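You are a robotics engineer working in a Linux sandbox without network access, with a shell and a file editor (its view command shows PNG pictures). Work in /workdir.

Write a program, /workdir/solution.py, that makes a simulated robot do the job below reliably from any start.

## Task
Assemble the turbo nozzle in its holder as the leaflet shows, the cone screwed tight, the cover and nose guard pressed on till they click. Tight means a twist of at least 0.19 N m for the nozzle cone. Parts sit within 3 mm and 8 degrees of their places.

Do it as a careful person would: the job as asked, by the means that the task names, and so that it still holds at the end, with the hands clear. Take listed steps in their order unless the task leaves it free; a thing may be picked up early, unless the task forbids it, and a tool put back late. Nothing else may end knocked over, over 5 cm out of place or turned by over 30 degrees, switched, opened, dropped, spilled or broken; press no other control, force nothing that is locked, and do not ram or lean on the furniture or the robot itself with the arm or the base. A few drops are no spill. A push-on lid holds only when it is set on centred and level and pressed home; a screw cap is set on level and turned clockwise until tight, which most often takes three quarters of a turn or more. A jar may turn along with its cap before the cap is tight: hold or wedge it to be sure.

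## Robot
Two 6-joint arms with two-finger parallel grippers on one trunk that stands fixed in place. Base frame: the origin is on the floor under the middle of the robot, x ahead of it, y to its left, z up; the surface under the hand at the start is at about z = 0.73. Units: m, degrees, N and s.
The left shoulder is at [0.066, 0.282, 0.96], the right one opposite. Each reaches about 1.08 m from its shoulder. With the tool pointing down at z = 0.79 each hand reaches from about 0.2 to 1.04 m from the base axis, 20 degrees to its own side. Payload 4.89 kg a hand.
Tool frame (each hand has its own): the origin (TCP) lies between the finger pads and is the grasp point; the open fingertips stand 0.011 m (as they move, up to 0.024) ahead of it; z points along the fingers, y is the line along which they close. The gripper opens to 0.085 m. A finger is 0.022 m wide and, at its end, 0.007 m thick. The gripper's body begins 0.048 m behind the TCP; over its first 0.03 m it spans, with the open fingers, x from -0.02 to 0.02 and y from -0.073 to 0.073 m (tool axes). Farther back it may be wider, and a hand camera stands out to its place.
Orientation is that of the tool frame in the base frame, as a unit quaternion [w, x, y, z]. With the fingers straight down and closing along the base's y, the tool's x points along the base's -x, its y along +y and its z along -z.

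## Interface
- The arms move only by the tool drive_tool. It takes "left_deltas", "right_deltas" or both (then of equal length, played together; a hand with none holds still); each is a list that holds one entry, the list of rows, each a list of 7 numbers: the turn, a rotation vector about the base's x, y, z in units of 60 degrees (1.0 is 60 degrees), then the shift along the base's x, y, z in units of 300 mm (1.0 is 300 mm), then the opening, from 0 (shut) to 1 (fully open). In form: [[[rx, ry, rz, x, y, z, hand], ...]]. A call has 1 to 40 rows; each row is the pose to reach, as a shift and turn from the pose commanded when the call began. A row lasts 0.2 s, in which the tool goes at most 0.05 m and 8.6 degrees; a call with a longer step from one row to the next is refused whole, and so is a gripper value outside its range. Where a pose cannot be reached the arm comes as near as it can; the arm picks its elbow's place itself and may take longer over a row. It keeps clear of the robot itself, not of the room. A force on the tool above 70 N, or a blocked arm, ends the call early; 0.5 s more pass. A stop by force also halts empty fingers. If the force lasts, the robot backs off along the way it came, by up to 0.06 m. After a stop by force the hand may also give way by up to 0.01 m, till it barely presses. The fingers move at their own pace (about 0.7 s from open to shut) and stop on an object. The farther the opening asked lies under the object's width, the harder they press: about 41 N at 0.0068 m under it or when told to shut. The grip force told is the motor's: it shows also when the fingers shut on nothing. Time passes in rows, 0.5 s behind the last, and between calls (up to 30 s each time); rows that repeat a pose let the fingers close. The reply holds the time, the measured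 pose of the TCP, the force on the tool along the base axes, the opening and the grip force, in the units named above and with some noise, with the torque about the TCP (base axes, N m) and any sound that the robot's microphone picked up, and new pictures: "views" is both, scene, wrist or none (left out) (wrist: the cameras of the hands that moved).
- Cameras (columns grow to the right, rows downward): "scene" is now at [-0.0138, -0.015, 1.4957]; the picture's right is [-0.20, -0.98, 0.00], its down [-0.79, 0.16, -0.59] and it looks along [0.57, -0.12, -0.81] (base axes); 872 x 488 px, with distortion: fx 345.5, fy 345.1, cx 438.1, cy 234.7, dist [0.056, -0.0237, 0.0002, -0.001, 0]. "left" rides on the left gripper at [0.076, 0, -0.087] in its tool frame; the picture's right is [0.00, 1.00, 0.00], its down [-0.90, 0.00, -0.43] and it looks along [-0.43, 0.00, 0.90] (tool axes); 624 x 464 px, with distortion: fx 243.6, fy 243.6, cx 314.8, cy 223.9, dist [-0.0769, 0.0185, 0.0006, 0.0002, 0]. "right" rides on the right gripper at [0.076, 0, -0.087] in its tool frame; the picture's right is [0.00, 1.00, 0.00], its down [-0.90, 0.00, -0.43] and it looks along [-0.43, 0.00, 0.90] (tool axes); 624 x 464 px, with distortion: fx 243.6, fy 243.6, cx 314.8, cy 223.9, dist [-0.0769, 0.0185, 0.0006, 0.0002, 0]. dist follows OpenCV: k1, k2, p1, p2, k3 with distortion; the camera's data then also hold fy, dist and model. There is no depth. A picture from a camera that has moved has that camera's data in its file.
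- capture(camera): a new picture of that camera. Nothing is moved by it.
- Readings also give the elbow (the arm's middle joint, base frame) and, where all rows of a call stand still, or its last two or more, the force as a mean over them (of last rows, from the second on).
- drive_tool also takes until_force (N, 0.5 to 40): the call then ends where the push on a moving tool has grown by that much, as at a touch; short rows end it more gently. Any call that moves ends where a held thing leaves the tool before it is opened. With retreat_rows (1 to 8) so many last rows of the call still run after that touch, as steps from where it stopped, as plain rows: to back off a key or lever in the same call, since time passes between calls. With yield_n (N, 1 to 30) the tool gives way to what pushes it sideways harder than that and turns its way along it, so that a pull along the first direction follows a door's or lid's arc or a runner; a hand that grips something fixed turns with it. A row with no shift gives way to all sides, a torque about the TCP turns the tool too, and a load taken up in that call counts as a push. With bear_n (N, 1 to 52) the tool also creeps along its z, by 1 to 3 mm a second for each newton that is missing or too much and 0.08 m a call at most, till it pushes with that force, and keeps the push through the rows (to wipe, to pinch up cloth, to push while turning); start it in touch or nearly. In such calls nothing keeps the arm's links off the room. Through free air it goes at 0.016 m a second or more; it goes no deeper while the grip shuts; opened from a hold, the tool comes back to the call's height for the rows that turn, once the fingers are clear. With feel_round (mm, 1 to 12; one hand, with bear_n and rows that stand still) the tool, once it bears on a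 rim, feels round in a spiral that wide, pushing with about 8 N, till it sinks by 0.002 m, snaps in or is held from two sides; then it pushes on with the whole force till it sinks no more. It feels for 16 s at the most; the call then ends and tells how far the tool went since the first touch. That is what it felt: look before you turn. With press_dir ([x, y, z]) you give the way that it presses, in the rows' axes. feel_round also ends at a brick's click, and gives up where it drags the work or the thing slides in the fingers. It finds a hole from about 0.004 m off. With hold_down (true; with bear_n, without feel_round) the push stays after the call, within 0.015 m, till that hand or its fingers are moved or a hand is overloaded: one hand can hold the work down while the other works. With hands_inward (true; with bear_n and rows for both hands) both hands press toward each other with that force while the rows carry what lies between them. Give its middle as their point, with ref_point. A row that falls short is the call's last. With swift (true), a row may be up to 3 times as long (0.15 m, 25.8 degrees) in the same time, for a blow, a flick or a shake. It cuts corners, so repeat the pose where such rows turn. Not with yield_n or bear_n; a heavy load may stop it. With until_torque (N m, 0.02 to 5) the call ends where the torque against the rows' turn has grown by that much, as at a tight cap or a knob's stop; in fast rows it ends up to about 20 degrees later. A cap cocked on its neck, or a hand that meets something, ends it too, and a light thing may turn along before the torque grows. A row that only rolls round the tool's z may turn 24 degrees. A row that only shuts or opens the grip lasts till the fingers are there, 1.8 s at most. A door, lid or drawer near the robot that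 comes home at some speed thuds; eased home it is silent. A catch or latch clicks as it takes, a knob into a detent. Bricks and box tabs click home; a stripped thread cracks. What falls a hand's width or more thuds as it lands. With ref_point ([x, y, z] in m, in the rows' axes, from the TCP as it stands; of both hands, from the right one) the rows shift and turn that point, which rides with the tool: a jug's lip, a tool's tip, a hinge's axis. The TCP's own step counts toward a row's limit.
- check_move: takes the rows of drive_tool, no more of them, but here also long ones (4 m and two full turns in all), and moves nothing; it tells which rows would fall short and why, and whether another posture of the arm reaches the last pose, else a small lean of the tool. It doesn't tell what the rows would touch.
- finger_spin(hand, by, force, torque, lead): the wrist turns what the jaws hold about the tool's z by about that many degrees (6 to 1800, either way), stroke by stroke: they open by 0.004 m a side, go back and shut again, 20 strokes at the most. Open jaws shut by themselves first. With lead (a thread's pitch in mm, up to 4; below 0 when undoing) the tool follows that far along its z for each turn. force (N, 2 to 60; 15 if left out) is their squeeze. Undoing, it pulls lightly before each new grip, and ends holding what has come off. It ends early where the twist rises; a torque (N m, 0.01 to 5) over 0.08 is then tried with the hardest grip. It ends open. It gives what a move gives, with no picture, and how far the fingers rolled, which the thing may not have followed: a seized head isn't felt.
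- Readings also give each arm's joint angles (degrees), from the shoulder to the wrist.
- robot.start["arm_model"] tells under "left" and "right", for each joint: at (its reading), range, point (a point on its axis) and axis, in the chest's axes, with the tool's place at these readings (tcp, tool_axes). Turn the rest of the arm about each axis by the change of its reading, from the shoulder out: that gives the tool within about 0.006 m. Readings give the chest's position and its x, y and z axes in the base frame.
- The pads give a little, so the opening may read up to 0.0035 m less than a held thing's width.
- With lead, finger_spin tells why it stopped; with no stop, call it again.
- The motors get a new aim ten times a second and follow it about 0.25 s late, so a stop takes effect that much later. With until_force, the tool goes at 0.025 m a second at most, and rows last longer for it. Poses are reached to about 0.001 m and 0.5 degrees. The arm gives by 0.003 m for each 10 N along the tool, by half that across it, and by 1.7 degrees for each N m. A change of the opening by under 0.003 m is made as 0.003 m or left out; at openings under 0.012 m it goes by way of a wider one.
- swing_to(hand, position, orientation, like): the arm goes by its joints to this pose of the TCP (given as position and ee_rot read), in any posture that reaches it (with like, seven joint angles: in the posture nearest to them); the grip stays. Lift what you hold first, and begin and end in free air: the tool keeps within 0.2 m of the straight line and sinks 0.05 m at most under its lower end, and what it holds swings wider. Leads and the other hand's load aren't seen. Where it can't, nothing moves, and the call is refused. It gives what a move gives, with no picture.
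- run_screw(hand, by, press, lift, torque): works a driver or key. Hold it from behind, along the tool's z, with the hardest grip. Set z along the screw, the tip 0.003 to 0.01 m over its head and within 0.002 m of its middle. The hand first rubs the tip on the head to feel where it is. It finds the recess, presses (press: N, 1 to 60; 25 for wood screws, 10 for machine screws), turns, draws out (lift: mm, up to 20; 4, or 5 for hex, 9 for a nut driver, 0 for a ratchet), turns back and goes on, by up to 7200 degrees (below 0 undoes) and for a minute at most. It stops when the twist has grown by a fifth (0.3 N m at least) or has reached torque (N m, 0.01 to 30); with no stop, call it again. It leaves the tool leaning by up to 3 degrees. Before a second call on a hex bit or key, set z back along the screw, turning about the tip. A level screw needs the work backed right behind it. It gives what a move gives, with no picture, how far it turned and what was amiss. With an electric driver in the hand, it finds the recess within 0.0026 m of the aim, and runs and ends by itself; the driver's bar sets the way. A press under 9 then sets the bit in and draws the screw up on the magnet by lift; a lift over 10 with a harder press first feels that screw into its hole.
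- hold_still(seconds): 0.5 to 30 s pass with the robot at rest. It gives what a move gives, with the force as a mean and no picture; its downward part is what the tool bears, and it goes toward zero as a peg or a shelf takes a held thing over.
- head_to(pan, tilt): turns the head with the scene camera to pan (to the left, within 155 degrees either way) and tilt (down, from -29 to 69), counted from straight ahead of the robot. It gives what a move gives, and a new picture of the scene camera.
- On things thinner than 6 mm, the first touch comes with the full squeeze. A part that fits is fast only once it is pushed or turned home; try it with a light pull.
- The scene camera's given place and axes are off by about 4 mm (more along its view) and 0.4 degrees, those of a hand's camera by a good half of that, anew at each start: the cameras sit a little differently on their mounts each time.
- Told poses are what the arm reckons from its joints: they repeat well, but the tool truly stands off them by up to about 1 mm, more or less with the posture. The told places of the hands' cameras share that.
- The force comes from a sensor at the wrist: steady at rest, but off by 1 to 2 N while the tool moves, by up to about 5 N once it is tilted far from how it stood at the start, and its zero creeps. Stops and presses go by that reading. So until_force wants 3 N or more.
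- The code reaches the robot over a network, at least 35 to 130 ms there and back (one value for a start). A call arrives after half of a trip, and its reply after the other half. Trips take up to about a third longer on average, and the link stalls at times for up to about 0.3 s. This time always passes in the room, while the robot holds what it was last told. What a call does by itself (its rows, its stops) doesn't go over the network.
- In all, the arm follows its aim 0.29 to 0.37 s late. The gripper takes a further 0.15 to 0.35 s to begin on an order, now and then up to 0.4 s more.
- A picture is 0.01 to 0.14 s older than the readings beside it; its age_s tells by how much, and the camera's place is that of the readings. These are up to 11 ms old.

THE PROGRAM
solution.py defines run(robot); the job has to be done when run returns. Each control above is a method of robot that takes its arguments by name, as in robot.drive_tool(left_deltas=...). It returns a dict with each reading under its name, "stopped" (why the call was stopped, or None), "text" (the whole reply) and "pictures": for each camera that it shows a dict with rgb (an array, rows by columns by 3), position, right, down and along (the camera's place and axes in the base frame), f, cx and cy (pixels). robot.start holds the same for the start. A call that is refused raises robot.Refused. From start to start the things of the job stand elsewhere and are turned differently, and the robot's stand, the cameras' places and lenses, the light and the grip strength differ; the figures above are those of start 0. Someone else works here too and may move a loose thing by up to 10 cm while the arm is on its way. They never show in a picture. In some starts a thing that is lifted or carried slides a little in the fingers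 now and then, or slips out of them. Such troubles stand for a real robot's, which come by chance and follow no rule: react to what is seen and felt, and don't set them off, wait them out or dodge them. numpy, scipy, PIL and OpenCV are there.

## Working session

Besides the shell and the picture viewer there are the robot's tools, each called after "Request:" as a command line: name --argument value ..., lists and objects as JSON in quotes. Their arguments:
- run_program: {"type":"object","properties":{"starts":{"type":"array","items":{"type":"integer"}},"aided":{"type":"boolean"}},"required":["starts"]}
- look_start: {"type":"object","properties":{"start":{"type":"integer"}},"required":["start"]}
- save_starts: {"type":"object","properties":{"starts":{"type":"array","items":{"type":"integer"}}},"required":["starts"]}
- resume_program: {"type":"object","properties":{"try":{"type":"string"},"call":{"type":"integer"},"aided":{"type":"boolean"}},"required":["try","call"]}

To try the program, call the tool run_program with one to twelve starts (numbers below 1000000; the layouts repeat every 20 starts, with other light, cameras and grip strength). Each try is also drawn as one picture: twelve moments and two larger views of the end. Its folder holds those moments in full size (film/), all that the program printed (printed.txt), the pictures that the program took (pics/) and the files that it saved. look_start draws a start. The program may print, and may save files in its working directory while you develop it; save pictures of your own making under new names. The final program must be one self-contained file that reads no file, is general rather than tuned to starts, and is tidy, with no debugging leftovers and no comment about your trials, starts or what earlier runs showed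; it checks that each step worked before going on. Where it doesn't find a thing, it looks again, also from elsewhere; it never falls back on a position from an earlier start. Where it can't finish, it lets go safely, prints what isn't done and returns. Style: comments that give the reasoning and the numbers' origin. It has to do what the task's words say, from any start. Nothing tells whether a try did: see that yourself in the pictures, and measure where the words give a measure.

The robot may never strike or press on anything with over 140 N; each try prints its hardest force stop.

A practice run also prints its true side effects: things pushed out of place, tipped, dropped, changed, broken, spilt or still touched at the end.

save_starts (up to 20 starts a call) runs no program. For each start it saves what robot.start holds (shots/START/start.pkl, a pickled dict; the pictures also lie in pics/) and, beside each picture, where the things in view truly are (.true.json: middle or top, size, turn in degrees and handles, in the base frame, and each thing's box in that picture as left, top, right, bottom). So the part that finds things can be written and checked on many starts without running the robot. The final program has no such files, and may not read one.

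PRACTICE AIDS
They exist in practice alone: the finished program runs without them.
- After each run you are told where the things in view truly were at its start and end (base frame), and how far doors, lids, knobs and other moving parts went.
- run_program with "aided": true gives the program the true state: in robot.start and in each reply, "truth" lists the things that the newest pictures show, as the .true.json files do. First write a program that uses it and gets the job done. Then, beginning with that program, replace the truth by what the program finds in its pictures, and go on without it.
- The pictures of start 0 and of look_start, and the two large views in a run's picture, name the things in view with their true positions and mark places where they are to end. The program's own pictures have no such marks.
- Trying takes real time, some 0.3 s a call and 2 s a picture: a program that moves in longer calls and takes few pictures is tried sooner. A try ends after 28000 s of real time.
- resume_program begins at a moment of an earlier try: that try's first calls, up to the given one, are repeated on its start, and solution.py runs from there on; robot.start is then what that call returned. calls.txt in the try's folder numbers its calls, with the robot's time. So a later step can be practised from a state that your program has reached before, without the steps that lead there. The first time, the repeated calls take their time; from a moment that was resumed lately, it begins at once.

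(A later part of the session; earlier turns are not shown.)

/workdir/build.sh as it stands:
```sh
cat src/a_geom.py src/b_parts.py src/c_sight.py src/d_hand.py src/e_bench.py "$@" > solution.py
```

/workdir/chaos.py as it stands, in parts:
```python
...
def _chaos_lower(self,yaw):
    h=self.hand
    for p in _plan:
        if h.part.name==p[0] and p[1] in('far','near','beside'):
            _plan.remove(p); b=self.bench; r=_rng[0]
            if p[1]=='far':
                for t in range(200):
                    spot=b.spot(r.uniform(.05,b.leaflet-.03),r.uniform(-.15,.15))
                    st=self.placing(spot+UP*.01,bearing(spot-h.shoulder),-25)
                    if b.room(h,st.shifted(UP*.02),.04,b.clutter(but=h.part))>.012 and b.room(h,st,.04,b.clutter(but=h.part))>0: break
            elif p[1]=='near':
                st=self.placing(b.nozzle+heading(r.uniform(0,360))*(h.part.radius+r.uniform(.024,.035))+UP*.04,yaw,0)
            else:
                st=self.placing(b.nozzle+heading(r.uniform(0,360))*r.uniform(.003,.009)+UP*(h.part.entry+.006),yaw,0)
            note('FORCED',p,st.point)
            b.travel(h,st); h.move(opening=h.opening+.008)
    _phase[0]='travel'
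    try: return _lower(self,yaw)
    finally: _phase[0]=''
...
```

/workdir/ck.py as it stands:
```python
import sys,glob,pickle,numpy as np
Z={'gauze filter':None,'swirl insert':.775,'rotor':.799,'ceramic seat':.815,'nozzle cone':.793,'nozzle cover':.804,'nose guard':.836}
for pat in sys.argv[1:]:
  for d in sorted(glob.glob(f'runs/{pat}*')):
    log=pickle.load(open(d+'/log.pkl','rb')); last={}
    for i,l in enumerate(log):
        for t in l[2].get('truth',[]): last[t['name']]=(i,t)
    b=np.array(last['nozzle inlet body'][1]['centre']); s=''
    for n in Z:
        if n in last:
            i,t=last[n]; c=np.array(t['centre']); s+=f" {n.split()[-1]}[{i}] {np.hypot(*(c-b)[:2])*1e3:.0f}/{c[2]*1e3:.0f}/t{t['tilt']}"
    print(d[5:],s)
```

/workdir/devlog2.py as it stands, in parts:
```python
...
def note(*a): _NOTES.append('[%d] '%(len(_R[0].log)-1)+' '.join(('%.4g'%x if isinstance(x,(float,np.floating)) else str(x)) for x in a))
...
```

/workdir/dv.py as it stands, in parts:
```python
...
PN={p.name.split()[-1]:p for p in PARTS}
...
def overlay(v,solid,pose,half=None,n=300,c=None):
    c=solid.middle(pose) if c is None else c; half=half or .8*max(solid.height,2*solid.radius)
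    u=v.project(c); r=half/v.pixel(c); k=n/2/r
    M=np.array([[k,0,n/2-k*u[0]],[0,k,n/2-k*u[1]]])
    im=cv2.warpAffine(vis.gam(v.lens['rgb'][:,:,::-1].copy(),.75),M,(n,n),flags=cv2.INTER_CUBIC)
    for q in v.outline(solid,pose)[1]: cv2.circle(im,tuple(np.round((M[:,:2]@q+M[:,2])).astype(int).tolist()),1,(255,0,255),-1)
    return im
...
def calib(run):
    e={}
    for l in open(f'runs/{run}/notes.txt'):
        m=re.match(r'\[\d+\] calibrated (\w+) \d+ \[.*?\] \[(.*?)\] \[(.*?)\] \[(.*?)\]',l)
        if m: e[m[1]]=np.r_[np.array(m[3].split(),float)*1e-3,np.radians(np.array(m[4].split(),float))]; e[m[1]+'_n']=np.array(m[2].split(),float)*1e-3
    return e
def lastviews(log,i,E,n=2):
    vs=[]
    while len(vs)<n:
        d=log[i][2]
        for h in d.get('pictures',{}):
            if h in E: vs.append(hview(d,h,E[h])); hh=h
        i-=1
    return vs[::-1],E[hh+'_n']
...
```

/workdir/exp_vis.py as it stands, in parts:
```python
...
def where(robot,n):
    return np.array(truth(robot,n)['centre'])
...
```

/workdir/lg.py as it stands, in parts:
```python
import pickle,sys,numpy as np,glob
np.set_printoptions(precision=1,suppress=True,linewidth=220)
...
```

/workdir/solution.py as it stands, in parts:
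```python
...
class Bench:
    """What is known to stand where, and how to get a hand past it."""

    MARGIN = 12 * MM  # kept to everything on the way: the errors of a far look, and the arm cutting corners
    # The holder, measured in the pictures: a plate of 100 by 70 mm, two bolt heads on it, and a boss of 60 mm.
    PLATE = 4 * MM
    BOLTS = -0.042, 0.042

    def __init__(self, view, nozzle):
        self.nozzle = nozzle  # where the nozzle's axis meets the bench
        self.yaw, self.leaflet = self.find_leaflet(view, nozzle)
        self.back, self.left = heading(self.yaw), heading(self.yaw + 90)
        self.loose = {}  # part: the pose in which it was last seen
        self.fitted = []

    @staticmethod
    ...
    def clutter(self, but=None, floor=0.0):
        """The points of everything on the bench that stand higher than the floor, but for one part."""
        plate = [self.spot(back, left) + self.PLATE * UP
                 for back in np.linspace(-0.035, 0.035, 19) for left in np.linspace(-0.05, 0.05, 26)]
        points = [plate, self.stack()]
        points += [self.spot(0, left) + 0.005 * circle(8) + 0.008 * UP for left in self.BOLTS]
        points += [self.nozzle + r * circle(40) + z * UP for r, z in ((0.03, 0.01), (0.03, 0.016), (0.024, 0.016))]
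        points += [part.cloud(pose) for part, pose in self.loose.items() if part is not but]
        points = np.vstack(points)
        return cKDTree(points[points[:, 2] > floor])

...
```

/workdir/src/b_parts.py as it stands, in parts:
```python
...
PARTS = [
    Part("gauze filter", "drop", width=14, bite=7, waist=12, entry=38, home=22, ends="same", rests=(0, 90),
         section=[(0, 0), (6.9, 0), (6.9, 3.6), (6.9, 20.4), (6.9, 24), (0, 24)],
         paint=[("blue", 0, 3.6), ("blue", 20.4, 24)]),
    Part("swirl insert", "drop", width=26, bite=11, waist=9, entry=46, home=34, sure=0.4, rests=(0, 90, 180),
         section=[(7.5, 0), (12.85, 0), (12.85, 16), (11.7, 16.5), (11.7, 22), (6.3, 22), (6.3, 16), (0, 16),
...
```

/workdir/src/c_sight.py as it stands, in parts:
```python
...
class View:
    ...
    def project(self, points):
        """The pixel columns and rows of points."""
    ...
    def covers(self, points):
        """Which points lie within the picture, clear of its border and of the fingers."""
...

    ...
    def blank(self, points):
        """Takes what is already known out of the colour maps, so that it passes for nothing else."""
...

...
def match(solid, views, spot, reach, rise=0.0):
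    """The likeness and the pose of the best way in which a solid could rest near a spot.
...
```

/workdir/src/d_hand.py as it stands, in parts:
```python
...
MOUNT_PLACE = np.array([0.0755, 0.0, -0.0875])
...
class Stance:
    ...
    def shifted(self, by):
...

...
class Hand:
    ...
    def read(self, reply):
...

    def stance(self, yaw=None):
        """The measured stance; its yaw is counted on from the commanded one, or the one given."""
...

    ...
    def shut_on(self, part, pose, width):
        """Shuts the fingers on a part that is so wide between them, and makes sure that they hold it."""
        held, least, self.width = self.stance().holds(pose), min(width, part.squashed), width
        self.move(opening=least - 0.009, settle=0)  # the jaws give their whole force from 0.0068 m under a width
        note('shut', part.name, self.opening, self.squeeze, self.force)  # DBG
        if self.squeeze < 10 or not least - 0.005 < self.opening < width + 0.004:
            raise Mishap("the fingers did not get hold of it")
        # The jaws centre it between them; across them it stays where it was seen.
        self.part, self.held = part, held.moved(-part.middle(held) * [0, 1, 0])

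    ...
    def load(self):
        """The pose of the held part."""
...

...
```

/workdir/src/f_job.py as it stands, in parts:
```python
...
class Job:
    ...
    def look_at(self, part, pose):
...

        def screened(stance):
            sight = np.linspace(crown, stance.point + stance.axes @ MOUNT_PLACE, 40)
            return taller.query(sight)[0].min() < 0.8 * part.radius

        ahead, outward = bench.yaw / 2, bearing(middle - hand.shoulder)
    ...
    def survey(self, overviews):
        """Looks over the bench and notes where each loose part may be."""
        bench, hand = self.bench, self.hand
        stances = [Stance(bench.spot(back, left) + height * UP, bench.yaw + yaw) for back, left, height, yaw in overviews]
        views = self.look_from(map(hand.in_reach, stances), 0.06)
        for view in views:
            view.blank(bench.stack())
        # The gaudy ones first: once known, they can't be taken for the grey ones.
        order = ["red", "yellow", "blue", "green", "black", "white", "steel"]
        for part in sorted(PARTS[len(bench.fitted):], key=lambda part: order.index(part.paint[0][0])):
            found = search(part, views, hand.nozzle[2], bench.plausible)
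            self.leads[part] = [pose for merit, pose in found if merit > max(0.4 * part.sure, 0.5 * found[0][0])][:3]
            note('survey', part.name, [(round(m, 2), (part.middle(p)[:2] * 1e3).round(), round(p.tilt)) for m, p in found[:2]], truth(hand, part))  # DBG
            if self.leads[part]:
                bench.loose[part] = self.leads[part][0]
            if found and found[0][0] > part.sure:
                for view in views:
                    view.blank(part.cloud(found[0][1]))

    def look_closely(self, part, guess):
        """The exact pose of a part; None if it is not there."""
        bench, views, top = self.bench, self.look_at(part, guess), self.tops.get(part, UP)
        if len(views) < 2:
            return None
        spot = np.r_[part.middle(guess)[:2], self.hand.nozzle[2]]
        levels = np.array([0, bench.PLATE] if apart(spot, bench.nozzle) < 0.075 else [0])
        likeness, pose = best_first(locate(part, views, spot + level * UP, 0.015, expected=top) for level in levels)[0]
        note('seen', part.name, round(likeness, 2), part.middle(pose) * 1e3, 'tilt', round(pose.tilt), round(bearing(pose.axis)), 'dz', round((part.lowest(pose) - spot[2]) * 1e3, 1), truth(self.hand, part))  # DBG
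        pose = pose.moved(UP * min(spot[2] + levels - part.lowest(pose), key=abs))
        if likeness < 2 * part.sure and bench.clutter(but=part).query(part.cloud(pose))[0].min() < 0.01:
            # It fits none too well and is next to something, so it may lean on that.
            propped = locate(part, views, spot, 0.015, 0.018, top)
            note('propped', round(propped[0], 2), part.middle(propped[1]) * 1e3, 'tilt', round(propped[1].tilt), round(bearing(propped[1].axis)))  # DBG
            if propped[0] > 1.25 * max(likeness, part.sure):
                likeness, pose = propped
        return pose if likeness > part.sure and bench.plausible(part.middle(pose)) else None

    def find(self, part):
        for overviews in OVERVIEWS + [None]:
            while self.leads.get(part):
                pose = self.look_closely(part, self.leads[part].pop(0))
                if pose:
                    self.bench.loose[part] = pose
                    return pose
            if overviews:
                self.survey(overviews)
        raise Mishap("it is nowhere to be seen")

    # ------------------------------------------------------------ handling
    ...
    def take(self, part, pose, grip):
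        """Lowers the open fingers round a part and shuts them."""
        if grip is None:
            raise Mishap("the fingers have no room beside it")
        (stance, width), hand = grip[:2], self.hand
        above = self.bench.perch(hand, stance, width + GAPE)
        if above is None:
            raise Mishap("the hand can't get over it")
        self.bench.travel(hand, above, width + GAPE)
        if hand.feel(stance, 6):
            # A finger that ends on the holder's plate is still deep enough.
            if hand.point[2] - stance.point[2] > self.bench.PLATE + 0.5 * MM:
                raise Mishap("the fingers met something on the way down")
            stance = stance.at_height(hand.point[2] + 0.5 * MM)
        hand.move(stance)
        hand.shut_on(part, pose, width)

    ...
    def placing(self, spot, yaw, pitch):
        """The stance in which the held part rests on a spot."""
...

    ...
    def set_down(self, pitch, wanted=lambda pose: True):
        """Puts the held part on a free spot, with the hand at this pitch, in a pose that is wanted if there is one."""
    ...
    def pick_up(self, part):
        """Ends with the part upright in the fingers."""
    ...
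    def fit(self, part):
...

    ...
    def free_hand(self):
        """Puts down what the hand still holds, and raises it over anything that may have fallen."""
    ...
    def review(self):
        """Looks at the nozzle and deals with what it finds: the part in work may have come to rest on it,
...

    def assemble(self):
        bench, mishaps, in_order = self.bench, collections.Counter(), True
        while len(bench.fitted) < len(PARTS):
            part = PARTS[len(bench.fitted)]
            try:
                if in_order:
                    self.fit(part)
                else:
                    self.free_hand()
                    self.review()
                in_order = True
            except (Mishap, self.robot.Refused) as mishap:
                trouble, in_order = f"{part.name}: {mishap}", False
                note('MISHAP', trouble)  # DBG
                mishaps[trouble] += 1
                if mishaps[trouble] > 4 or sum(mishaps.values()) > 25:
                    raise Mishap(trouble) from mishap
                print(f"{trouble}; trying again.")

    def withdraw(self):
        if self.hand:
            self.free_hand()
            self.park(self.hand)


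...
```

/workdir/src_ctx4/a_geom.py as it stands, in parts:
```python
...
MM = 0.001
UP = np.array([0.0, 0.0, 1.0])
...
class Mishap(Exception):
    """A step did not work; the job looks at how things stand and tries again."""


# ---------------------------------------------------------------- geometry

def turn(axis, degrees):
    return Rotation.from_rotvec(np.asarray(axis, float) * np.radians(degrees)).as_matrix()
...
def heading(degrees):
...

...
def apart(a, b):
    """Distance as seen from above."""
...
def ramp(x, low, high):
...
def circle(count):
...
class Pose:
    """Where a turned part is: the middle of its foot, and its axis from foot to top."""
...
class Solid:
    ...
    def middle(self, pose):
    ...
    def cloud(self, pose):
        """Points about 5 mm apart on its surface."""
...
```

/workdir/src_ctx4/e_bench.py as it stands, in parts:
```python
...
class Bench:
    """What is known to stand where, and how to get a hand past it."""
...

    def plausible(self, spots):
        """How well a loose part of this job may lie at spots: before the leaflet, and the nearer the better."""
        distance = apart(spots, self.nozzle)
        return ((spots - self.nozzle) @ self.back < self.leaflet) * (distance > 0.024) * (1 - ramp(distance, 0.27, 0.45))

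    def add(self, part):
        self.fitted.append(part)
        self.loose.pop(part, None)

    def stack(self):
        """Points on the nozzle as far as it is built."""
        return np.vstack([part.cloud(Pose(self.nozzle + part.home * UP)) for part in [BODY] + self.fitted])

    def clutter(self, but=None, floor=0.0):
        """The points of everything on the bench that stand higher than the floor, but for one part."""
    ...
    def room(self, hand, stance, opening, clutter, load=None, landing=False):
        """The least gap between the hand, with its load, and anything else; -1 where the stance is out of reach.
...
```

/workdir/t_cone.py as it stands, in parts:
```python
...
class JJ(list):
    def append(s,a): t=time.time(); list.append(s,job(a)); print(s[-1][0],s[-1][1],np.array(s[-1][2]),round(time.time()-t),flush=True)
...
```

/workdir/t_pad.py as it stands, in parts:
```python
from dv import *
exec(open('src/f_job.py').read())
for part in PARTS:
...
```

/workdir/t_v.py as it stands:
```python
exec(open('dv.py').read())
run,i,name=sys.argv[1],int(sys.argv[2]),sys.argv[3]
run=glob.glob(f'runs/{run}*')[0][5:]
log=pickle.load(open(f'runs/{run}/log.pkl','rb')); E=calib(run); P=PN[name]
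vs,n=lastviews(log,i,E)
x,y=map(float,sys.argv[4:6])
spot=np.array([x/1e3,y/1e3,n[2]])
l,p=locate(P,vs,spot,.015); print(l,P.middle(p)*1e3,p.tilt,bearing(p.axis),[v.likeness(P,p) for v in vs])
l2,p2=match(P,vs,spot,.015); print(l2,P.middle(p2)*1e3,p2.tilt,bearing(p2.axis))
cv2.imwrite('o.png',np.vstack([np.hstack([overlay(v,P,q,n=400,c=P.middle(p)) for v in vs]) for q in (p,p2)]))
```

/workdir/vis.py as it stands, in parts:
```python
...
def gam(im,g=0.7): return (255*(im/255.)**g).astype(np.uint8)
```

```bash
cd /workdir && sed -n '/^\[20[0-9]/p;/^\[2[1-9][0-9]/p' runs/039_start76/notes.txt | grep -v "survey [^c]\|survey nozzle\|sits\|askew" | cut -c1-150 | head -20; python3 t_v.py 039_start76 204 seat 598 39; python3 - <<'E'
exec(open('/workdir/dv.py').read())
run='039_start76'; log=pickle.load(open(f'runs/{run}/log.pkl','rb')); E=calib(run); P=PN['seat']
vs,n=lastviews(log,204,E); p=Pose([.5976,.0382,.734])
cv2.imwrite('o.png',np.hstack([overlay(v,P,p,half=.04,n=500) for v in vs]))
E
```

```text
[200] survey ceramic seat [(0.35, array([596.,  38.]), 0), (0.27, array([707., 146.]), 90)] T(598 39 738 t0 y-9)
[204] seen ceramic seat 0.54 [597.59  38.21 737.99] tilt 0 0 dz 4.2 T(598 39 738 t0 y-9)
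[207] seen ceramic seat 0.13 [705.1  130.33 742.03] tilt 90 -131 dz 3.3 T(598 39 738 t0 y-9)
[207] propped 0.25 [700.27 129.49 759.01] tilt 78 46
[210] seen ceramic seat 0.25 [771.32 -39.57 740.86] tilt 90 0 dz 3.1 T(598 39 738 t0 y-9)
[210] MISHAP ceramic seat: it is nowhere to be seen
[219] survey ceramic seat [(0.28, array([ 714., -209.]), 90), (0.2, array([713., 134.]), 90)] T(598 39 738 t0 y-9)
[221] seen ceramic seat 0.09 [ 729.4  -209.82  734.2 ] tilt 90 -90 dz -3.6 T(598 39 738 t0 y-9)
[224] seen ceramic seat 0.15 [715.66 121.74 740.7 ] tilt 90 -140 dz 1.9 T(598 39 738 t0 y-9)
[224] propped 0.27 [707.32 123.61 758.47] tilt 77 47
[230] survey ceramic seat [(0.18, array([712., 135.]), 90), (0.15, array([ 648., -207.]), 90)] T(598 39 738 t0 y-9)
[232] seen ceramic seat 0.18 [715.99 122.27 741.42] tilt 90 40 dz 2.7 T(598 39 738 t0 y-9)
[232] propped 0.31 [708.16 124.73 758.64] tilt 71 -143
[235] seen ceramic seat 0.04 [ 633.52 -218.73  740.58] tilt 90 90 dz 2.8 T(598 39 738 t0 y-9)
[237] seen ceramic seat 0.13 [770.69 -78.79 739.48] tilt 90 0 dz 1.7 T(598 39 738 t0 y-9)
[243] survey ceramic seat [(0.32, array([596.,  38.]), 0), (0.24, array([707., 149.]), 90)] T(598 39 738 t0 y-9)
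[247] seen ceramic seat 0.52 [597.3   38.36 738.56] tilt 0 0 dz 4.8 T(598 39 738 t0 y-9)
[250] seen ceramic seat 0.16 [707.72 142.83 738.69] tilt 90 -123 dz -0.1 T(598 39 738 t0 y-9)
[250] propped 0.25 [701.61 137.   760.7 ] tilt 74 42
[253] seen ceramic seat 0.24 [771.35 -36.07 740.17] tilt 90 0 dz 2.4 T(598 39 738 t0 y-9)
0.3971755805189599 [599.9   38.35 732.27] 0.0 0.0 [array([0.]), array([0.79])]
0.4011131714595217 [599.67  38.4  733.79] 0.0 0.0
```

View /workdir/o.png

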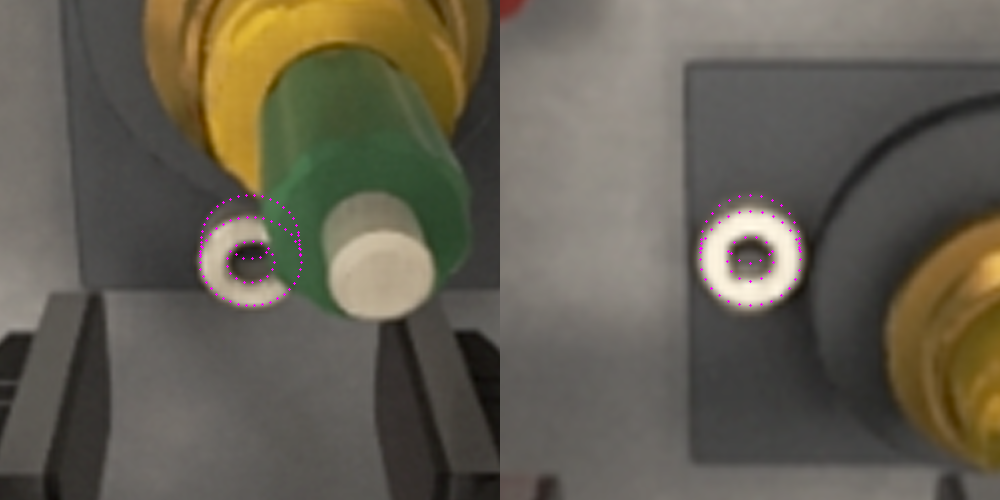

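```bash
cd /workdir && python3 - <<'E'
exec(open('/workdir/dv.py').read())
ims=[]
for run in ('039_start76','039_start73','037_start68'):
    log=pickle.load(open(f'runs/{run}/log.pkl','rb')); E=calib(run)
    i=[int(re.match(r'\[(\d+)',l)[1]) for l in open(f'runs/{run}/notes.txt') if 'calibrated' in l][-1]
    vs,n=lastviews(log,i,E,8)
    yaw=0 if '68' not in run else -45
    row=[]
    for v in (vs[0],vs[1]):
        g=np.stack(np.meshgrid(np.linspace(.06,-.06,400),np.linspace(.06,-.06,400)),-1)
        pts=n+g[...,1:2]*heading(yaw)+g[...,0:1]*heading(yaw+90)+UP*.004
        im=cv2.remap(vis.gam(v.lens['rgb'][:,:,::-1].copy(),.75),v.project(pts).astype(np.float32),None,cv2.INTER_CUBIC)
        for l in (-42,42): cv2.circle(im,(int(200+l*400/120),200),2,(255,0,255),-1)
        row.append(im)
    ims.append(np.vstack(row))
cv2.imwrite('o.png',np.hstack(ims))
E
```

```text
(no output)
```

View /workdir/o.png

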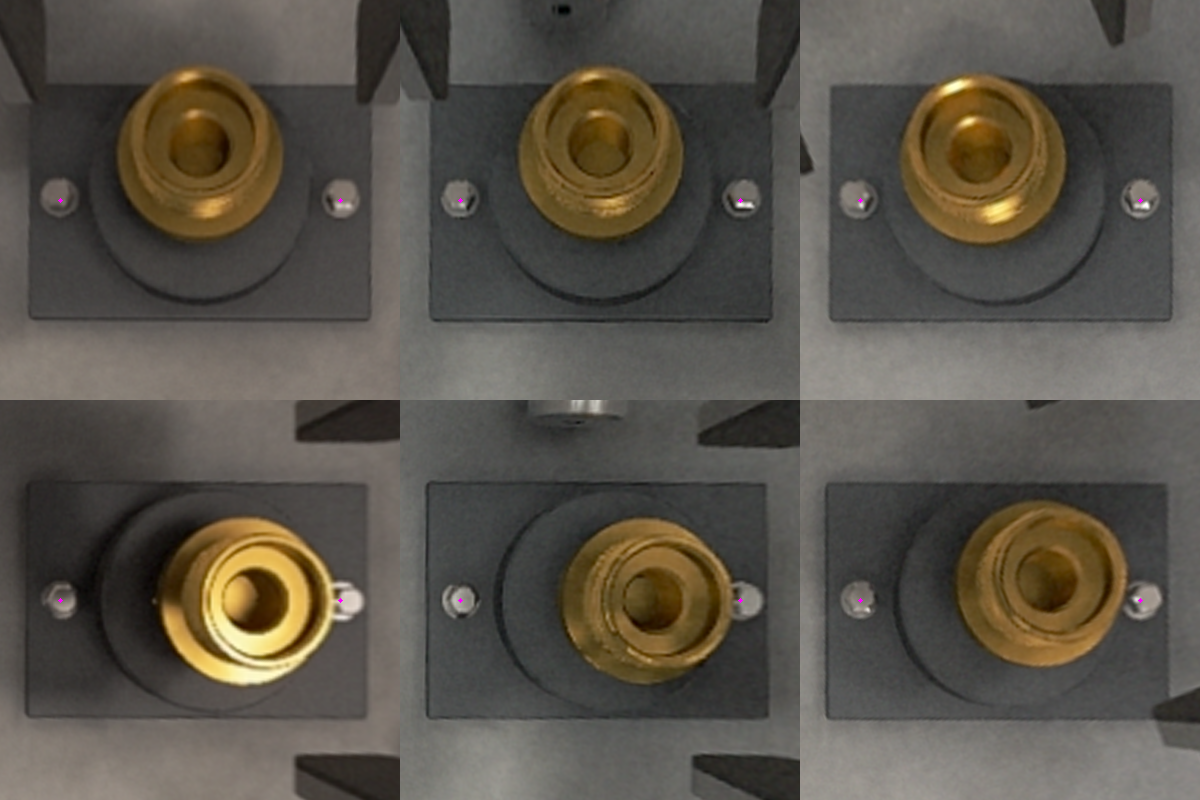

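```bash
cd /workdir && python3 lg.py 039_start76 200 204 | cut -c1-160; python3 - <<'E'
exec(open('/workdir/dv.py').read())
run='039_start76'; log=pickle.load(open(f'runs/{run}/log.pkl','rb')); E=calib(run)
vs,n=lastviews(log,204,E)
b=Bench.__new__(Bench); b.nozzle=n; b.yaw=0; b.back,b.left=heading(0),heading(90); b.loose={}; b.fitted=PARTS[:3]
crown=np.array([.596,.038,n[2]+.0078]); t=b.clutter(floor=crown[2])
for v in vs: print(v.eye,t.query(np.linspace(crown,v.eye,40))[0].min())
E
```

```text
200 drive_tool right 15 [  0.    0.  -36.7  -0.2   0.1  -0.   60. ] {} t 821.5 [644.2  79.8 901.3] op 0.0604 0.0 F [0.4, 0.0, 0.0] Tz 0.0  
201 drive_tool right 9 [   0.     0.    40.   -48.3  -42.  -103.3   35.8] {} t 843.8 [595.9  38.  797.4] op 0.0364 0.0 F [0.7, 0.0, -0.2] Tz 0.02  
202 drive_tool right 3 [ 0.   0.   0.  -0.  -0.1 -9.9 35.8] {} t 845.2 [596.2  37.9 787.6] op 0.036 0.1 F [0.7, 0.0, -0.3] Tz 0.01  
203 drive_tool right 2 [ 0.   0.   0.   0.   0.  40.  35.8] {} t 846.5 [595.7  37.9 827.7] op 0.0364 0.0 F [0.4, 0.5, -0.5] Tz 0.0  
204 drive_tool right 21 [ 0.   0.  90.   0.   0.  20.  35.8] {} t 851.4 [596.   37.7 847.9] op 0.0364 0.1 F [1.0, 0.3, -0.4] Tz 0.0  
[0.6  0.11 0.87] 0.0029525774894989688
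[0.52 0.04 0.94] 0.00375598189559005
```

```bash
cd /workdir && python3 - <<'E'
def sub(f,a,b):
    s=open(f).read(); assert s.count(a)==1,(f,a,s.count(a)); open(f,'w').write(s.replace(a,b))
Ee='src/e_bench.py'; F='src/f_job.py'
s=open(Ee).read()
a=s.index('    def plausible('); b=s.index('    def add(')
s=s[:a]+'''    def trust(self, spots):
        """How far a likeness to a loose part counts at spots: not at all on the nozzle or behind the leaflet,
        and less at the holder's two bolt heads, which look much like the seat."""
        free = (apart(spots, self.nozzle) > 0.024) & ((spots - self.nozzle) @ self.back < self.leaflet)
        bolt = np.minimum(*(apart(spots, self.spot(0, left)) for left in (-0.042, 0.042))) < 0.008
        return free * np.where(bolt, 0.6, 1.0)

    def plausible(self, spots):
        """The same for a search, in which this job's parts are rather near the nozzle than far from it."""
        return self.trust(spots) * (1 - ramp(apart(spots, self.nozzle), 0.27, 0.45))

'''+s[b:]
open(Ee,'w').write(s)
sub(Ee,'''    # The holder, measured in the pictures: a plate of 100 by 70 mm, two bolt heads on it, and a boss of 60 mm.
    PLATE = 4 * MM
    BOLTS = -0.042, 0.042
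''','''    PLATE = 4 * MM  # the holder, measured in the pictures, is so thick a plate of 100 by 70 mm with a boss of 60 mm
''')
sub(Ee,'''        points += [self.spot(0, left) + 0.005 * circle(8) + 0.008 * UP for left in self.BOLTS]
''','')
sub(F,'''        # The gaudy ones first: once known, they can't be taken for the grey ones.
        order = ["red", "yellow", "blue", "green", "black", "white", "steel"]''','''        # The gaudy ones first: once known, they can't be taken for the grey ones, nor the cone's gleam for the seat.
        order = ["red", "yellow", "blue", "green", "black", "steel", "white"]''')
sub(F,'''            return None
        spot = np.r_[part.middle(guess)[:2], self.hand.nozzle[2]]
''','''            return None
        for view, other in itertools.product(views, bench.loose.keys() - {part}):
            view.blank(other.cloud(bench.loose[other]))
        spot = np.r_[part.middle(guess)[:2], self.hand.nozzle[2]]
''')
sub(F,'if likeness > part.sure and bench.plausible(part.middle(pose)) else None','if likeness * bench.trust(part.middle(pose)) > part.sure else None')
sub(F,'''        def screened(stance):
            sight = np.linspace(crown, stance.point + stance.axes @ MOUNT_PLACE, 40)
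            return taller.query(sight)[0].min() < 0.8 * part.radius
''','''        def screened(stance):
            sight = np.linspace(crown, stance.point + stance.axes @ MOUNT_PLACE, 40)
            return max(0.0, 0.8 * part.radius - taller.query(sight)[0].min())
''')
E
sed -n '/def blank/,/polylines/p' src/c_sight.py; sh build.sh src/f_job.py devlog2.py chaos.py
```

```text
    def blank(self, points):
        """Takes what is already known out of the colour maps, so that it passes for nothing else."""
        hull = cv2.convexHull(self.project(points).astype(np.int32))
        for image in self.colours.values():
            cv2.fillPoly(image, [hull], 0)
            cv2.polylines(image, [hull], True, 0, 5)
```

```bash
cd /workdir && python3 - <<'E'
def sub(f,a,b):
    s=open(f).read(); assert s.count(a)==1,(f,a,s.count(a)); open(f,'w').write(s.replace(a,b))
sub('src/c_sight.py','''        hull = cv2.convexHull(self.project(points).astype(np.int32))
        for image in self.colours.values():
            cv2.fillPoly(image, [hull], 0)
            cv2.polylines(image, [hull], True, 0, 5)''','''        if self.covers(points).any():
            hull = cv2.convexHull(self.project(points).astype(np.int32))
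            for image in self.colours.values():
                cv2.fillPoly(image, [hull], 0)
                cv2.polylines(image, [hull], True, 0, 5)''')
sub('chaos.py','''                st=self.placing(b.nozzle+heading(r.uniform(0,360))*(h.part.radius+r.uniform(.024,.035))+UP*.04,yaw,0)
''','''                st=self.placing(b.nozzle+heading(r.uniform(0,360))*(h.part.radius+r.uniform(.024,.035))+UP*.04,yaw,0)
                while b.room(h,st,h.opening+.008,b.clutter(but=h.part),h.part.cloud(h.held),landing=True)<.002: st=st.shifted(UP*.005)
''')
E
sh build.sh src/f_job.py devlog2.py chaos.py
```

```text
(no output)
```

Request:
run_program --starts '[73,76,78,79,80,81]' --aided true

```text
start 73: the program ran to its end; ended at 944 s after 274 calls; force stops 0; side effects: none; picture: runs/040_start73/film.png
truly, at the start (base frame, m): gauze filter middle [0.691, 0.035, 0.742], turned -96.0 degrees; swirl insert middle [0.441, -0.245, 0.741], turned 24.0 degrees; rotor middle [0.535, -0.01, 0.748], turned -114.0 degrees; ceramic seat middle [0.636, 0.034, 0.734], turned -87.0 degrees; nozzle cone middle [0.689, -0.11, 0.749], turned 177.0 degrees; nozzle cover middle [0.548, -0.283, 0.752], turned -111.0 degrees; nose guard middle [0.511, -0.085, 0.736], turned -33.0 degrees; yellow tray middle [0.605, 0.21, 0.741], turned -90.0 degrees; nozzle inlet body middle [0.605, -0.12, 0.751], turned -90.0 degrees; light switch rocker middle [0.984, 0.15, 1.193], turned to 7.0 degrees (shut -7.0, open 7.0); leaflet middle [0.855, -0.091, 0.863], turned -92.0 degrees; leaflet middle [0.879, 0.37, 0.863], turned -90.0 degrees
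truly, at the end (base frame, m): swirl insert middle [0.605, -0.12, 0.775], turned 25.0 degrees; rotor middle [0.605, -0.12, 0.799], turned 153.0 degrees; ceramic seat middle [0.649, -0.104, 0.734], turned -110.0 degrees; nozzle cone middle [0.691, -0.108, 0.749], turned 180.0 degrees; nozzle cover middle [0.548, -0.283, 0.752], turned -111.0 degrees; nose guard middle [0.511, -0.086, 0.736], turned -33.0 degrees; new piston middle [0.545, 0.485, 0.752], turned -90.0 degrees; rusty piston middle [0.705, 0.555, 0.752], turned -90.0 degrees
truly, parts that move: light switch rocker turns from -7 (shut) to 7 (open) degrees: 7 at the start, 7 to 7 on the way, 7 at the end
gauze filter: it slipped out of the fingers; trying again.
rotor: it slipped out of the fingers; trying again.
ceramic seat: it slipped out of the fingers; trying again.
ceramic seat: the fingers met something on the way down; trying again.
ceramic seat: the fingers met something on the way down; trying again.
ceramic seat: the fingers met something on the way down; trying again.
ceramic seat: the fingers met something on the way down; trying again.
Stopped: ceramic seat: the fingers met something on the way down.
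Not fitted: ceramic seat, nozzle cone, nozzle cover, nose guard.

start 76: the program ran to its end; ended at 1091 s after 360 calls; force stops 0; side effects: none; picture: runs/040_start76/film.png
truly, at the start (base frame, m): gauze filter middle [0.509, 0.096, 0.742], turned -46.0 degrees; swirl insert middle [0.615, 0.293, 0.741], turned 104.0 degrees; rotor middle [0.645, -0.008, 0.748], turned -35.0 degrees; ceramic seat middle [0.599, -0.036, 0.734], turned -7.0 degrees; nozzle cone middle [0.694, 0.149, 0.749], turned 133.0 degrees; nozzle cover middle [0.537, -0.028, 0.752], turned -82.0 degrees; nose guard middle [0.643, -0.101, 0.736], turned 53.0 degrees; yellow tray middle [0.605, 0.41, 0.741], turned -90.0 degrees; light switch rocker middle [0.984, 0.35, 1.193], turned to 7.0 degrees (shut -7.0, open 7.0); leaflet middle [0.879, 0.57, 0.863], turned -90.0 degrees; nozzle inlet body middle [0.605, 0.08, 0.751], turned -90.0 degrees; leaflet middle [0.867, 0.1, 0.863], turned -91.0 degrees; new piston middle [0.545, 0.685, 0.752], turned -90.0 degrees
truly, at the end (base frame, m): nozzle cone middle [0.605, 0.08, 0.793], turned -63.0 degrees; nozzle cover middle [0.605, 0.08, 0.804], turned 86.0 degrees; nose guard middle [0.605, 0.08, 0.836], turned 53.0 degrees; new piston middle [0.545, 0.685, 0.752], turned -90.0 degrees; yellow tray middle [0.605, 0.41, 0.741], turned -90.0 degrees
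truly, parts that move: light switch rocker turns from -7 (shut) to 7 (open) degrees: 7 at the start, 7 to 7 on the way, 7 at the end
gauze filter: it slipped out of the fingers; trying again.
swirl insert: it slipped out of the fingers; trying again.
ceramic seat: it slipped out of the fingers; trying again.
nozzle cone: it slipped out of the fingers; trying again.
The nozzle is assembled.

start 78: the program ran to its end; ended at 1417 s after 454 calls; force stops 0; side effects: none; picture: runs/040_start78/film.png
truly, at the start (base frame, m): gauze filter middle [0.709, -0.163, 0.742], turned 156.0 degrees; swirl insert middle [0.669, 0.088, 0.741], turned -54.0 degrees; rotor middle [0.52, -0.15, 0.748], turned 46.0 degrees; ceramic seat middle [0.628, 0.017, 0.734], turned 90.0 degrees; nozzle cone middle [0.598, -0.086, 0.749], turned -80.0 degrees; nozzle cover middle [0.515, -0.001, 0.752], turned 53.0 degrees; nose guard middle [0.663, -0.24, 0.736], turned 135.0 degrees; nozzle inlet body middle [0.655, -0.07, 0.751], turned -90.0 degrees; yellow tray middle [0.655, 0.26, 0.741], turned -90.0 degrees; leaflet middle [0.857, -0.11, 0.863], turned -92.0 degrees
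truly, at the end (base frame, m): gauze filter middle [0.655, -0.069, 0.764], turned 151.0 degrees; swirl insert middle [0.655, -0.07, 0.775], turned -56.0 degrees; ceramic seat middle [0.655, -0.07, 0.815], turned 90.0 degrees; nozzle cone middle [0.655, -0.07, 0.793], turned 102.0 degrees; nozzle cover middle [0.655, -0.07, 0.804], turned 101.0 degrees; nose guard middle [0.655, -0.07, 0.836], turned 140.0 degrees; new piston middle [0.595, 0.535, 0.752], turned -90.0 degrees
rotor: it slipped out of the fingers; trying again.
nozzle cone: the fingers did not get hold of it; trying again.
nozzle cone: the fingers did not get hold of it; trying again.
nozzle cone: the fingers did not get hold of it; trying again.
nozzle cone: it slipped out of the fingers; trying again.
nozzle cover: it slipped out of the fingers; trying again.
nose guard: it slipped out of the fingers; trying again.
nose guard: it lay askew on the nozzle; trying again.
The nozzle is assembled.

start 79: the program ran to its end; ended at 1278 s after 436 calls; force stops 0; side effects: none; picture: runs/040_start79/film.png
truly, at the start (base frame, m): gauze filter middle [0.517, -0.002, 0.742], turned 76.0 degrees; swirl insert middle [0.509, -0.151, 0.741], turned 97.0 degrees; rotor middle [0.608, -0.157, 0.748], turned -2.0 degrees; ceramic seat middle [0.561, -0.192, 0.734], turned 49.0 degrees; nozzle cone middle [0.773, 0.153, 0.749], turned -94.0 degrees; nozzle cover middle [0.769, -0.14, 0.752], turned 101.0 degrees; nose guard middle [0.754, 0.059, 0.736], turned -31.0 degrees; yellow tray middle [0.655, 0.31, 0.741], turned -90.0 degrees; leaflet middle [0.929, 0.47, 0.863], turned -90.0 degrees; nozzle inlet body middle [0.655, -0.02, 0.751], turned -90.0 degrees; new piston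 middle [0.595, 0.585, 0.752], turned -90.0 degrees; light switch rocker middle [1.034, 0.25, 1.193], turned to 7.0 degrees (shut -7.0, open 7.0); leaflet middle [0.923, 0.031, 0.863], turned -90.0 degrees; rusty piston middle [0.755, 0.655, 0.752], turned -90.0 degrees
truly, at the end (base frame, m): nozzle cone middle [0.655, -0.02, 0.793], turned 1.0 degrees; nozzle cover middle [0.655, -0.02, 0.804], turned 91.0 degrees; nose guard middle [0.655, -0.02, 0.836], turned -88.0 degrees; new piston middle [0.595, 0.585, 0.752], turned -90.0 degrees
truly, parts that move: light switch rocker turns from -7 (shut) to 7 (open) degrees: 7 at the start, 7 to 7 on the way, 7 at the end
gauze filter: it slipped out of the fingers; trying again.
gauze filter: it slipped out of the fingers; trying again.
ceramic seat: it slipped out of the fingers; trying again.
nozzle cover: it slipped out of the fingers; trying again.
nose guard: it slipped out of the fingers; trying again.
nose guard: it does not click; trying again.
The nozzle is assembled.

start 80: the program ran to its end; ended at 1412 s after 452 calls; force stops 0; side effects: none; picture: runs/040_start80/film.png
truly, at the start (base frame, m): gauze filter middle [0.414, -0.038, 0.742], turned -161.0 degrees; swirl insert middle [0.383, -0.12, 0.741], turned 163.0 degrees; rotor middle [0.672, 0.041, 0.748], turned -49.0 degrees; ceramic seat middle [0.731, -0.209, 0.734], turned 115.0 degrees; nozzle cone middle [0.526, -0.151, 0.749], turned -177.0 degrees; nozzle cover middle [0.634, -0.228, 0.752], turned 144.0 degrees; nose guard middle [0.403, 0.029, 0.736], turned -118.0 degrees; yellow tray middle [0.605, 0.26, 0.741], turned -90.0 degrees; nozzle inlet body middle [0.605, -0.07, 0.751], turned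 -90.0 degrees; leaflet middle [0.879, 0.42, 0.863], turned -90.0 degrees; leaflet middle [0.873, -0.112, 0.863], turned -89.0 degrees; new piston middle [0.545, 0.535, 0.752], turned -90.0 degrees
truly, at the end (base frame, m): rotor middle [0.605, -0.07, 0.799], turned -12.0 degrees; ceramic seat middle [0.605, -0.07, 0.815], turned 114.0 degrees; nozzle cone middle [0.605, -0.07, 0.793], turned -42.0 degrees; nozzle cover middle [0.605, -0.07, 0.804], turned -81.0 degrees; nose guard middle [0.605, -0.07, 0.836], turned 128.0 degrees; new piston middle [0.545, 0.535, 0.752], turned -90.0 degrees; rusty piston middle [0.705, 0.605, 0.752], turned -90.0 degrees
gauze filter: it slipped out of the fingers; trying again.
swirl insert: it slipped out of the fingers; trying again.
rotor: it slipped out of the fingers; trying again.
nozzle cone: it slipped out of the fingers; trying again.
nozzle cone: it slipped out of the fingers; trying again.
nozzle cone: it slipped out of the fingers; trying again.
nose guard: it slipped out of the fingers; trying again.
nose guard: it does not click; trying again.
The nozzle is assembled.

start 81: the program ran to its end; ended at 1363 s after 314 calls; force stops 0; side effects: none; picture: runs/040_start81/film.png
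truly, at the start (base frame, m): gauze filter middle [0.585, 0.087, 0.742], turned -64.0 degrees; swirl insert middle [0.753, 0.159, 0.741], turned 135.0 degrees; rotor middle [0.603, -0.104, 0.748], turned 156.0 degrees; ceramic seat middle [0.594, -0.182, 0.734], turned -34.0 degrees; nozzle cone middle [0.658, 0.115, 0.749], turned 49.0 degrees; nozzle cover middle [0.663, -0.243, 0.752], turned 179.0 degrees; nose guard middle [0.528, -0.175, 0.736], turned 102.0 degrees; yellow tray middle [0.655, 0.31, 0.741], turned -90.0 degrees; nozzle inlet body middle [0.655, -0.02, 0.751], turned -90.0 degrees; new piston middle [0.595, 0.585, 0.752], turned -90.0 degrees; leaflet middle [0.929, -0.02, 0.863], turned -90.0 degrees; leaflet middle [0.929, 0.47, 0.863], turned -90.0 degrees
truly, at the end (base frame, m): swirl insert middle [0.655, -0.02, 0.775], turned 141.0 degrees; nozzle cone middle [0.762, 0.046, 0.749], turned 164.0 degrees; nozzle cover middle [0.663, -0.243, 0.752], turned 179.0 degrees; nose guard middle [0.528, -0.175, 0.736], turned 102.0 degrees; new piston middle [0.595, 0.585, 0.752], turned -90.0 degrees
truly, parts that move: light switch rocker turns from -7 (shut) to 7 (open) degrees: 7 at the start, 7 to 7 on the way, 7 at the end
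rotor: it slipped out of the fingers; trying again.
ceramic seat: it slipped out of the fingers; trying again.
nozzle cone: it slipped out of the fingers; trying again.
rotor: it is nowhere to be seen; trying again.
rotor: it is nowhere to be seen; trying again.
rotor: it is nowhere to be seen; trying again.
rotor: it is nowhere to be seen; trying again.
Stopped: rotor: it is nowhere to be seen.
Not fitted: rotor, ceramic seat, nozzle cone, nozzle cover, nose guard.
```

```bash
cd /workdir && python3 ck.py 040 | cut -c1-220; grep "seat\|propped\|turning" runs/040_start73/notes.txt | grep -v "survey\|sits\|askew" | cut -c1-140 | sed -n 4,12p; echo;  grep "cone\|propped\|turning" runs/040_start78/notes.txt | grep -v "survey\|sits\|askew" | cut -c1-140 | head -28; echo; grep "cone\|propped\|turning" runs/040_start80/notes.txt | grep -v "survey\|sits\|askew" | cut -c1-140 | head -24; echo; grep -A12 "FORCED ('nozzle cone" runs/040_start81/notes.txt | cut -c1-160
```

```text
040_start73  filter[274] 0/764/t0 insert[274] 0/775/t0 rotor[274] 0/799/t0 seat[274] 47/734/t180 cone[274] 87/749/t102 cover[274] 173/752/t102 guard[274] 100/736/t0
040_start76  filter[360] 0/764/t0 insert[360] 0/775/t0 rotor[360] 0/799/t0 seat[360] 0/815/t0 cone[360] 0/793/t0 cover[360] 0/804/t0 guard[360] 0/836/t0
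040_start78  filter[454] 1/764/t0 insert[454] 0/775/t0 rotor[454] 0/799/t0 seat[454] 0/815/t0 cone[454] 0/793/t0 cover[454] 0/804/t0 guard[454] 0/836/t0
040_start79  filter[436] 0/764/t180 insert[436] 0/775/t0 rotor[436] 1/799/t0 seat[436] 0/815/t0 cone[436] 0/793/t0 cover[436] 0/804/t0 guard[436] 0/836/t0
040_start80  filter[452] 0/764/t0 insert[452] 0/775/t0 rotor[452] 0/799/t0 seat[452] 0/815/t0 cone[452] 0/793/t0 cover[452] 0/804/t0 guard[452] 0/836/t0
040_start81  filter[314] 0/764/t0 insert[314] 0/775/t0 rotor[314] 129/743/t96 seat[314] 125/744/t102 cone[314] 126/749/t102 cover[314] 223/752/t102 guard[314] 200/736/t0
[172] shut ceramic seat 0.016 30.6 [ 0.9 -0.4  1.8]
[172] FORCED ('ceramic seat', 'near', 0.82) [ 0.64 -0.1   0.8 ]
[176] MISHAP ceramic seat: it slipped out of the fingers
[188] seen ceramic seat 0.14 [ 722.   -409.21  736.48] tilt 90 93 dz -1.8 T(648 -111 738 t130 y-106)
[190] seen ceramic seat 0.26 [ 646.88 -110.92  738.03] tilt 90 3 dz -0.2 T(648 -111 738 t130 y-106)
[190] propped 0.34 [ 648.07 -110.67  738.13] tilt 50 -148
[190] turning None
[195] MISHAP ceramic seat: the fingers met something on the way down
[209] seen ceramic seat 0.56 [ 649.   -104.03  734.7 ] tilt 0 0 dz 0.4 T(649 -104 734 t180 y-110)

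[92] turning None
[105] turning (-1, 45, -45)
[155] seen nozzle cone 0.34 [598.42 -85.98 749.57] tilt 102 -80 dz -0.6 T(598 -86 749 t102 y-80)
[155] propped 0.34 [598.46 -85.99 749.49] tilt 102 -80
[155] turning None
[159] shut nozzle cone 0.07 24.3 [-0.1  1.2  2.8]
[159] MISHAP nozzle cone: the fingers did not get hold of it
[171] seen nozzle cone 0.32 [595.26 -87.64 749.93] tilt 102 -77 dz -0.2 T(595 -87 749 t102 y-117)
[171] propped 0.32 [595.25 -87.63 749.91] tilt 102 -77
[171] turning None
[175] shut nozzle cone 0.07 25.0 [ 0.4  0.2 -0.1]
[175] MISHAP nozzle cone: the fingers did not get hold of it
[187] seen nozzle cone 0.33 [596.47 -88.67 749.9 ] tilt 102 -77 dz -0.2 T(596 -88 749 t102 y-110)
[187] propped 0.33 [596.45 -88.7  749.92] tilt 102 -77
[187] turning None
[191] shut nozzle cone 0.07 24.8 [ 0.  -0.4  0.9]
[191] MISHAP nozzle cone: the fingers did not get hold of it
[203] seen nozzle cone 0.34 [596.96 -89.69 749.67] tilt 102 -77 dz -0.4 T(597 -89 749 t102 y-109)
[203] propped 0.34 [596.99 -89.71 749.61] tilt 102 -77
[203] turning None
[207] shut nozzle cone 0.0655 18.9 [-0.7 -1.5  4.7]
[216] seen nozzle cone 0.36 [ 543.74 -116.07  749.82] tilt 102 -89 dz -0.3 T(544 -116 749 t102 y-122)
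[216] turning (91, -40, 62)
[221] shut nozzle cone 0.0416 21.2 [3.  2.3 3.3]
[233] seen nozzle cone 0.27 [ 543.19 -114.89  764.12] tilt 0 0 dz 0.5 T(543 -115 764 t0 y-52)
[237] shut nozzle cone 0.0416 24.6 [-0.1  0.1  0.3]
[237] FORCED ('nozzle cone', 'beside', 0.63) [ 0.66 -0.07  0.86]
[241] MISHAP nozzle cone: it slipped out of the fingers

[111] turning (-45, -40, 50)
[161] seen nozzle cone 0.32 [ 525.72 -151.04  750.12] tilt 102 -179 dz -0.1 T(526 -151 749 t102 y-177)
[161] turning (1, -40, 62)
[166] shut nozzle cone 0.0421 29.3 [ 1.5  0.7 -0.2]
[167] MISHAP nozzle cone: it slipped out of the fingers
[179] seen nozzle cone 0.32 [ 532.87 -161.83  749.73] tilt 102 177 dz -0.4 T(532 -162 749 t102 y-106)
[179] turning (-3, -40, 62)
[184] shut nozzle cone 0.0416 28.8 [1.3 0.7 0.1]
[187] MISHAP nozzle cone: it slipped out of the fingers
[198] seen nozzle cone 0.12 [ 639.52 -221.43  750.73] tilt 102 155 dz 0.6 T(500 -141 749 t102 y-137)
[198] propped 0.15 [ 642.37 -217.51  757.17] tilt 116 155
[200] seen nozzle cone 0.38 [ 500.17 -141.05  749.82] tilt 102 128 dz -0.4 T(500 -141 749 t102 y-137)
[200] turning (-52, -40, 62)
[205] shut nozzle cone 0.0416 28.4 [1.1 0.3 0.6]
[217] seen nozzle cone 0.24 [494.79 -71.48 764.12] tilt 0 0 dz 0.4 T(495 -72 764 t0 y160)
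[221] shut nozzle cone 0.0416 29.0 [ 0.2  1.4 -0.8]
[221] FORCED ('nozzle cone', 'beside', 0.59) [ 0.61 -0.07  0.86]
[222] MISHAP nozzle cone: it slipped out of the fingers
[233] seen nozzle cone 0.26 [494.75 -71.87 764.08] tilt 0 0 dz 0.4 T(495 -72 764 t0 y157)
[237] shut nozzle cone 0.0416 29.0 [0.8 1.7 0. ]
[240] slid nozzle cone 3.5 0.46 0.29 0.0416 T(605 -70 873 t0 y-50) off[-0. -0.  5.] dt-0
[249] shut nozzle cone 0.0416 35.7 [ 0.8  1.1 -1.1]
[255] shut nozzle cone 0.0416 28.5 [ 0.1 -0.3 -0.7]
[261] shut nozzle cone 0.0416 35.6 [ 0.1  0.5 -0.2]

[201] FORCED ('nozzle cone', 'beside', 0.84) [ 0.66 -0.01  0.86]
[205] MISHAP nozzle cone: it slipped out of the fingers
[210] sits nozzle cone 0 [-0.58 -0.47  7.54] T(762 46 749 t102 y164)
[210] askew nozzle cone 0.16 [650.23 -19.54 794.07] 22 -177 T(762 46 749 t102 y164)
[210] sits ceramic seat 0 [-1.05  0.19 -2.63] T(748 63 744 t102 y56)
[210] sits ceramic seat 0 [-1.05  0.19 -2.63] T(748 63 744 t102 y56)
[210] askew ceramic seat 0.13 [658.92 -14.19 822.21] 70 101 T(748 63 744 t102 y56)
[210] sits rotor 0 [-0.39  0.45 -2.75] T(771 37 743 t96 y29)
[210] sits rotor 0 [-0.39  0.45 -2.75] T(771 37 743 t96 y29)
[210] askew rotor 0 [636.18 -37.35 796.64] 7 -125 T(771 37 743 t96 y29)
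[210] sits swirl insert 0.68 [-0.44 -0.45 -0.76] T(655 -20 775 t0 y141)
[214] survey nozzle cover [(0.77, array([ 663., -242.]), 102), (0.0, array([ 869., -119.]), 102)] T(663 -243 752 t102 y179)
[214] survey rotor [] T(771 37 743 t96 y29)
```

```bash
cd /workdir && python3 - <<'E'
def sub(f,a,b):
    s=open(f).read(); assert s.count(a)==1,(f,a,s.count(a)); open(f,'w').write(s.replace(a,b))
A='src/a_geom.py'; D='src/d_hand.py'; Ee='src/e_bench.py'; F='src/f_job.py'
sub(A,'''    """A step did not work; the job looks at how things stand and tries again."""
''','''    """A step did not work; the job looks at how things stand and tries again."""

    def __init__(self, what, in_the_way=()):
        super().__init__(what)
        self.in_the_way = in_the_way  # the other parts that may be to blame
''')
sub(D,'''        if self.squeeze < 10 or not least - 0.005 < self.opening < width + 0.004:
''','''        # The pads give by up to 3.5 mm, and a part that sits a little askew between them is wider.
        if self.squeeze < 10 or not least - 0.005 < self.opening < 1.07 * width + 0.003:
''')
sub(Ee,'''    def stack(self):''','''    def neighbours(self, part, pose):
        """The other loose parts that lie so near a part that they may hinder the fingers."""
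        near = cKDTree(part.cloud(pose))
        return [other for other, place in self.loose.items()
                if other is not part and near.query(other.cloud(place))[0].min() < 0.025]

    def stack(self):''')
sub(F,'''        raise Mishap("it is nowhere to be seen")
''','''        # It may have got into the cone or the cover, the two that are big enough.
        raise Mishap("it is nowhere to be seen", [other for other in self.bench.loose if other.height > 0.05])
''')
sub(F,'''        if grip is None:
            raise Mishap("the fingers have no room beside it")
        (stance, width), hand = grip[:2], self.hand
''','''        neighbours = self.bench.neighbours(part, pose)
        if grip is None:
            raise Mishap("the fingers have no room beside it", neighbours)
        (stance, width), hand = grip[:2], self.hand
''')
sub(F,'raise Mishap("the fingers met something on the way down")','raise Mishap("the fingers met something on the way down", neighbours)')
s=open(F).read()
a=s.index('    def assemble('); b=s.index('    def withdraw(')
s=s[:a]+'''    def recover(self, in_the_way):
        self.free_hand()
        self.review()
        for part in in_the_way:
            self.pick_up(part)
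            self.set_down(0)

    def assemble(self):
        bench, troubles, in_the_way = self.bench, collections.Counter(), None
        while len(bench.fitted) < len(PARTS):
            part = PARTS[len(bench.fitted)]
            try:
                if in_the_way is None:
                    self.fit(part)
                else:
                    self.recover(in_the_way)
                in_the_way = None
            except (Mishap, self.robot.Refused) as mishap:
                trouble = f"{part.name}: {mishap}"
                note('MISHAP', trouble, [p.name for p in getattr(mishap, "in_the_way", [])])  # DBG
                troubles[trouble] += 1
                if troubles[trouble] > 5 or sum(troubles.values()) > 25:
                    raise Mishap(trouble) from mishap
                print(f"{trouble}; trying again.")
                # Other parts are moved only where a plain second try has not helped.
                in_the_way = getattr(mishap, "in_the_way", []) if troubles[trouble] > 1 else []

'''+s[b:]
open(F,'w').write(s)
E
grep -l "" runs/*_start{18,38,58}/notes.txt 2>/dev/null | while read f; do echo $f; grep -A4 "seen nozzle cone" $f | head -8 | cut -c1-130; done
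```

```text
runs/033_start58/notes.txt
```

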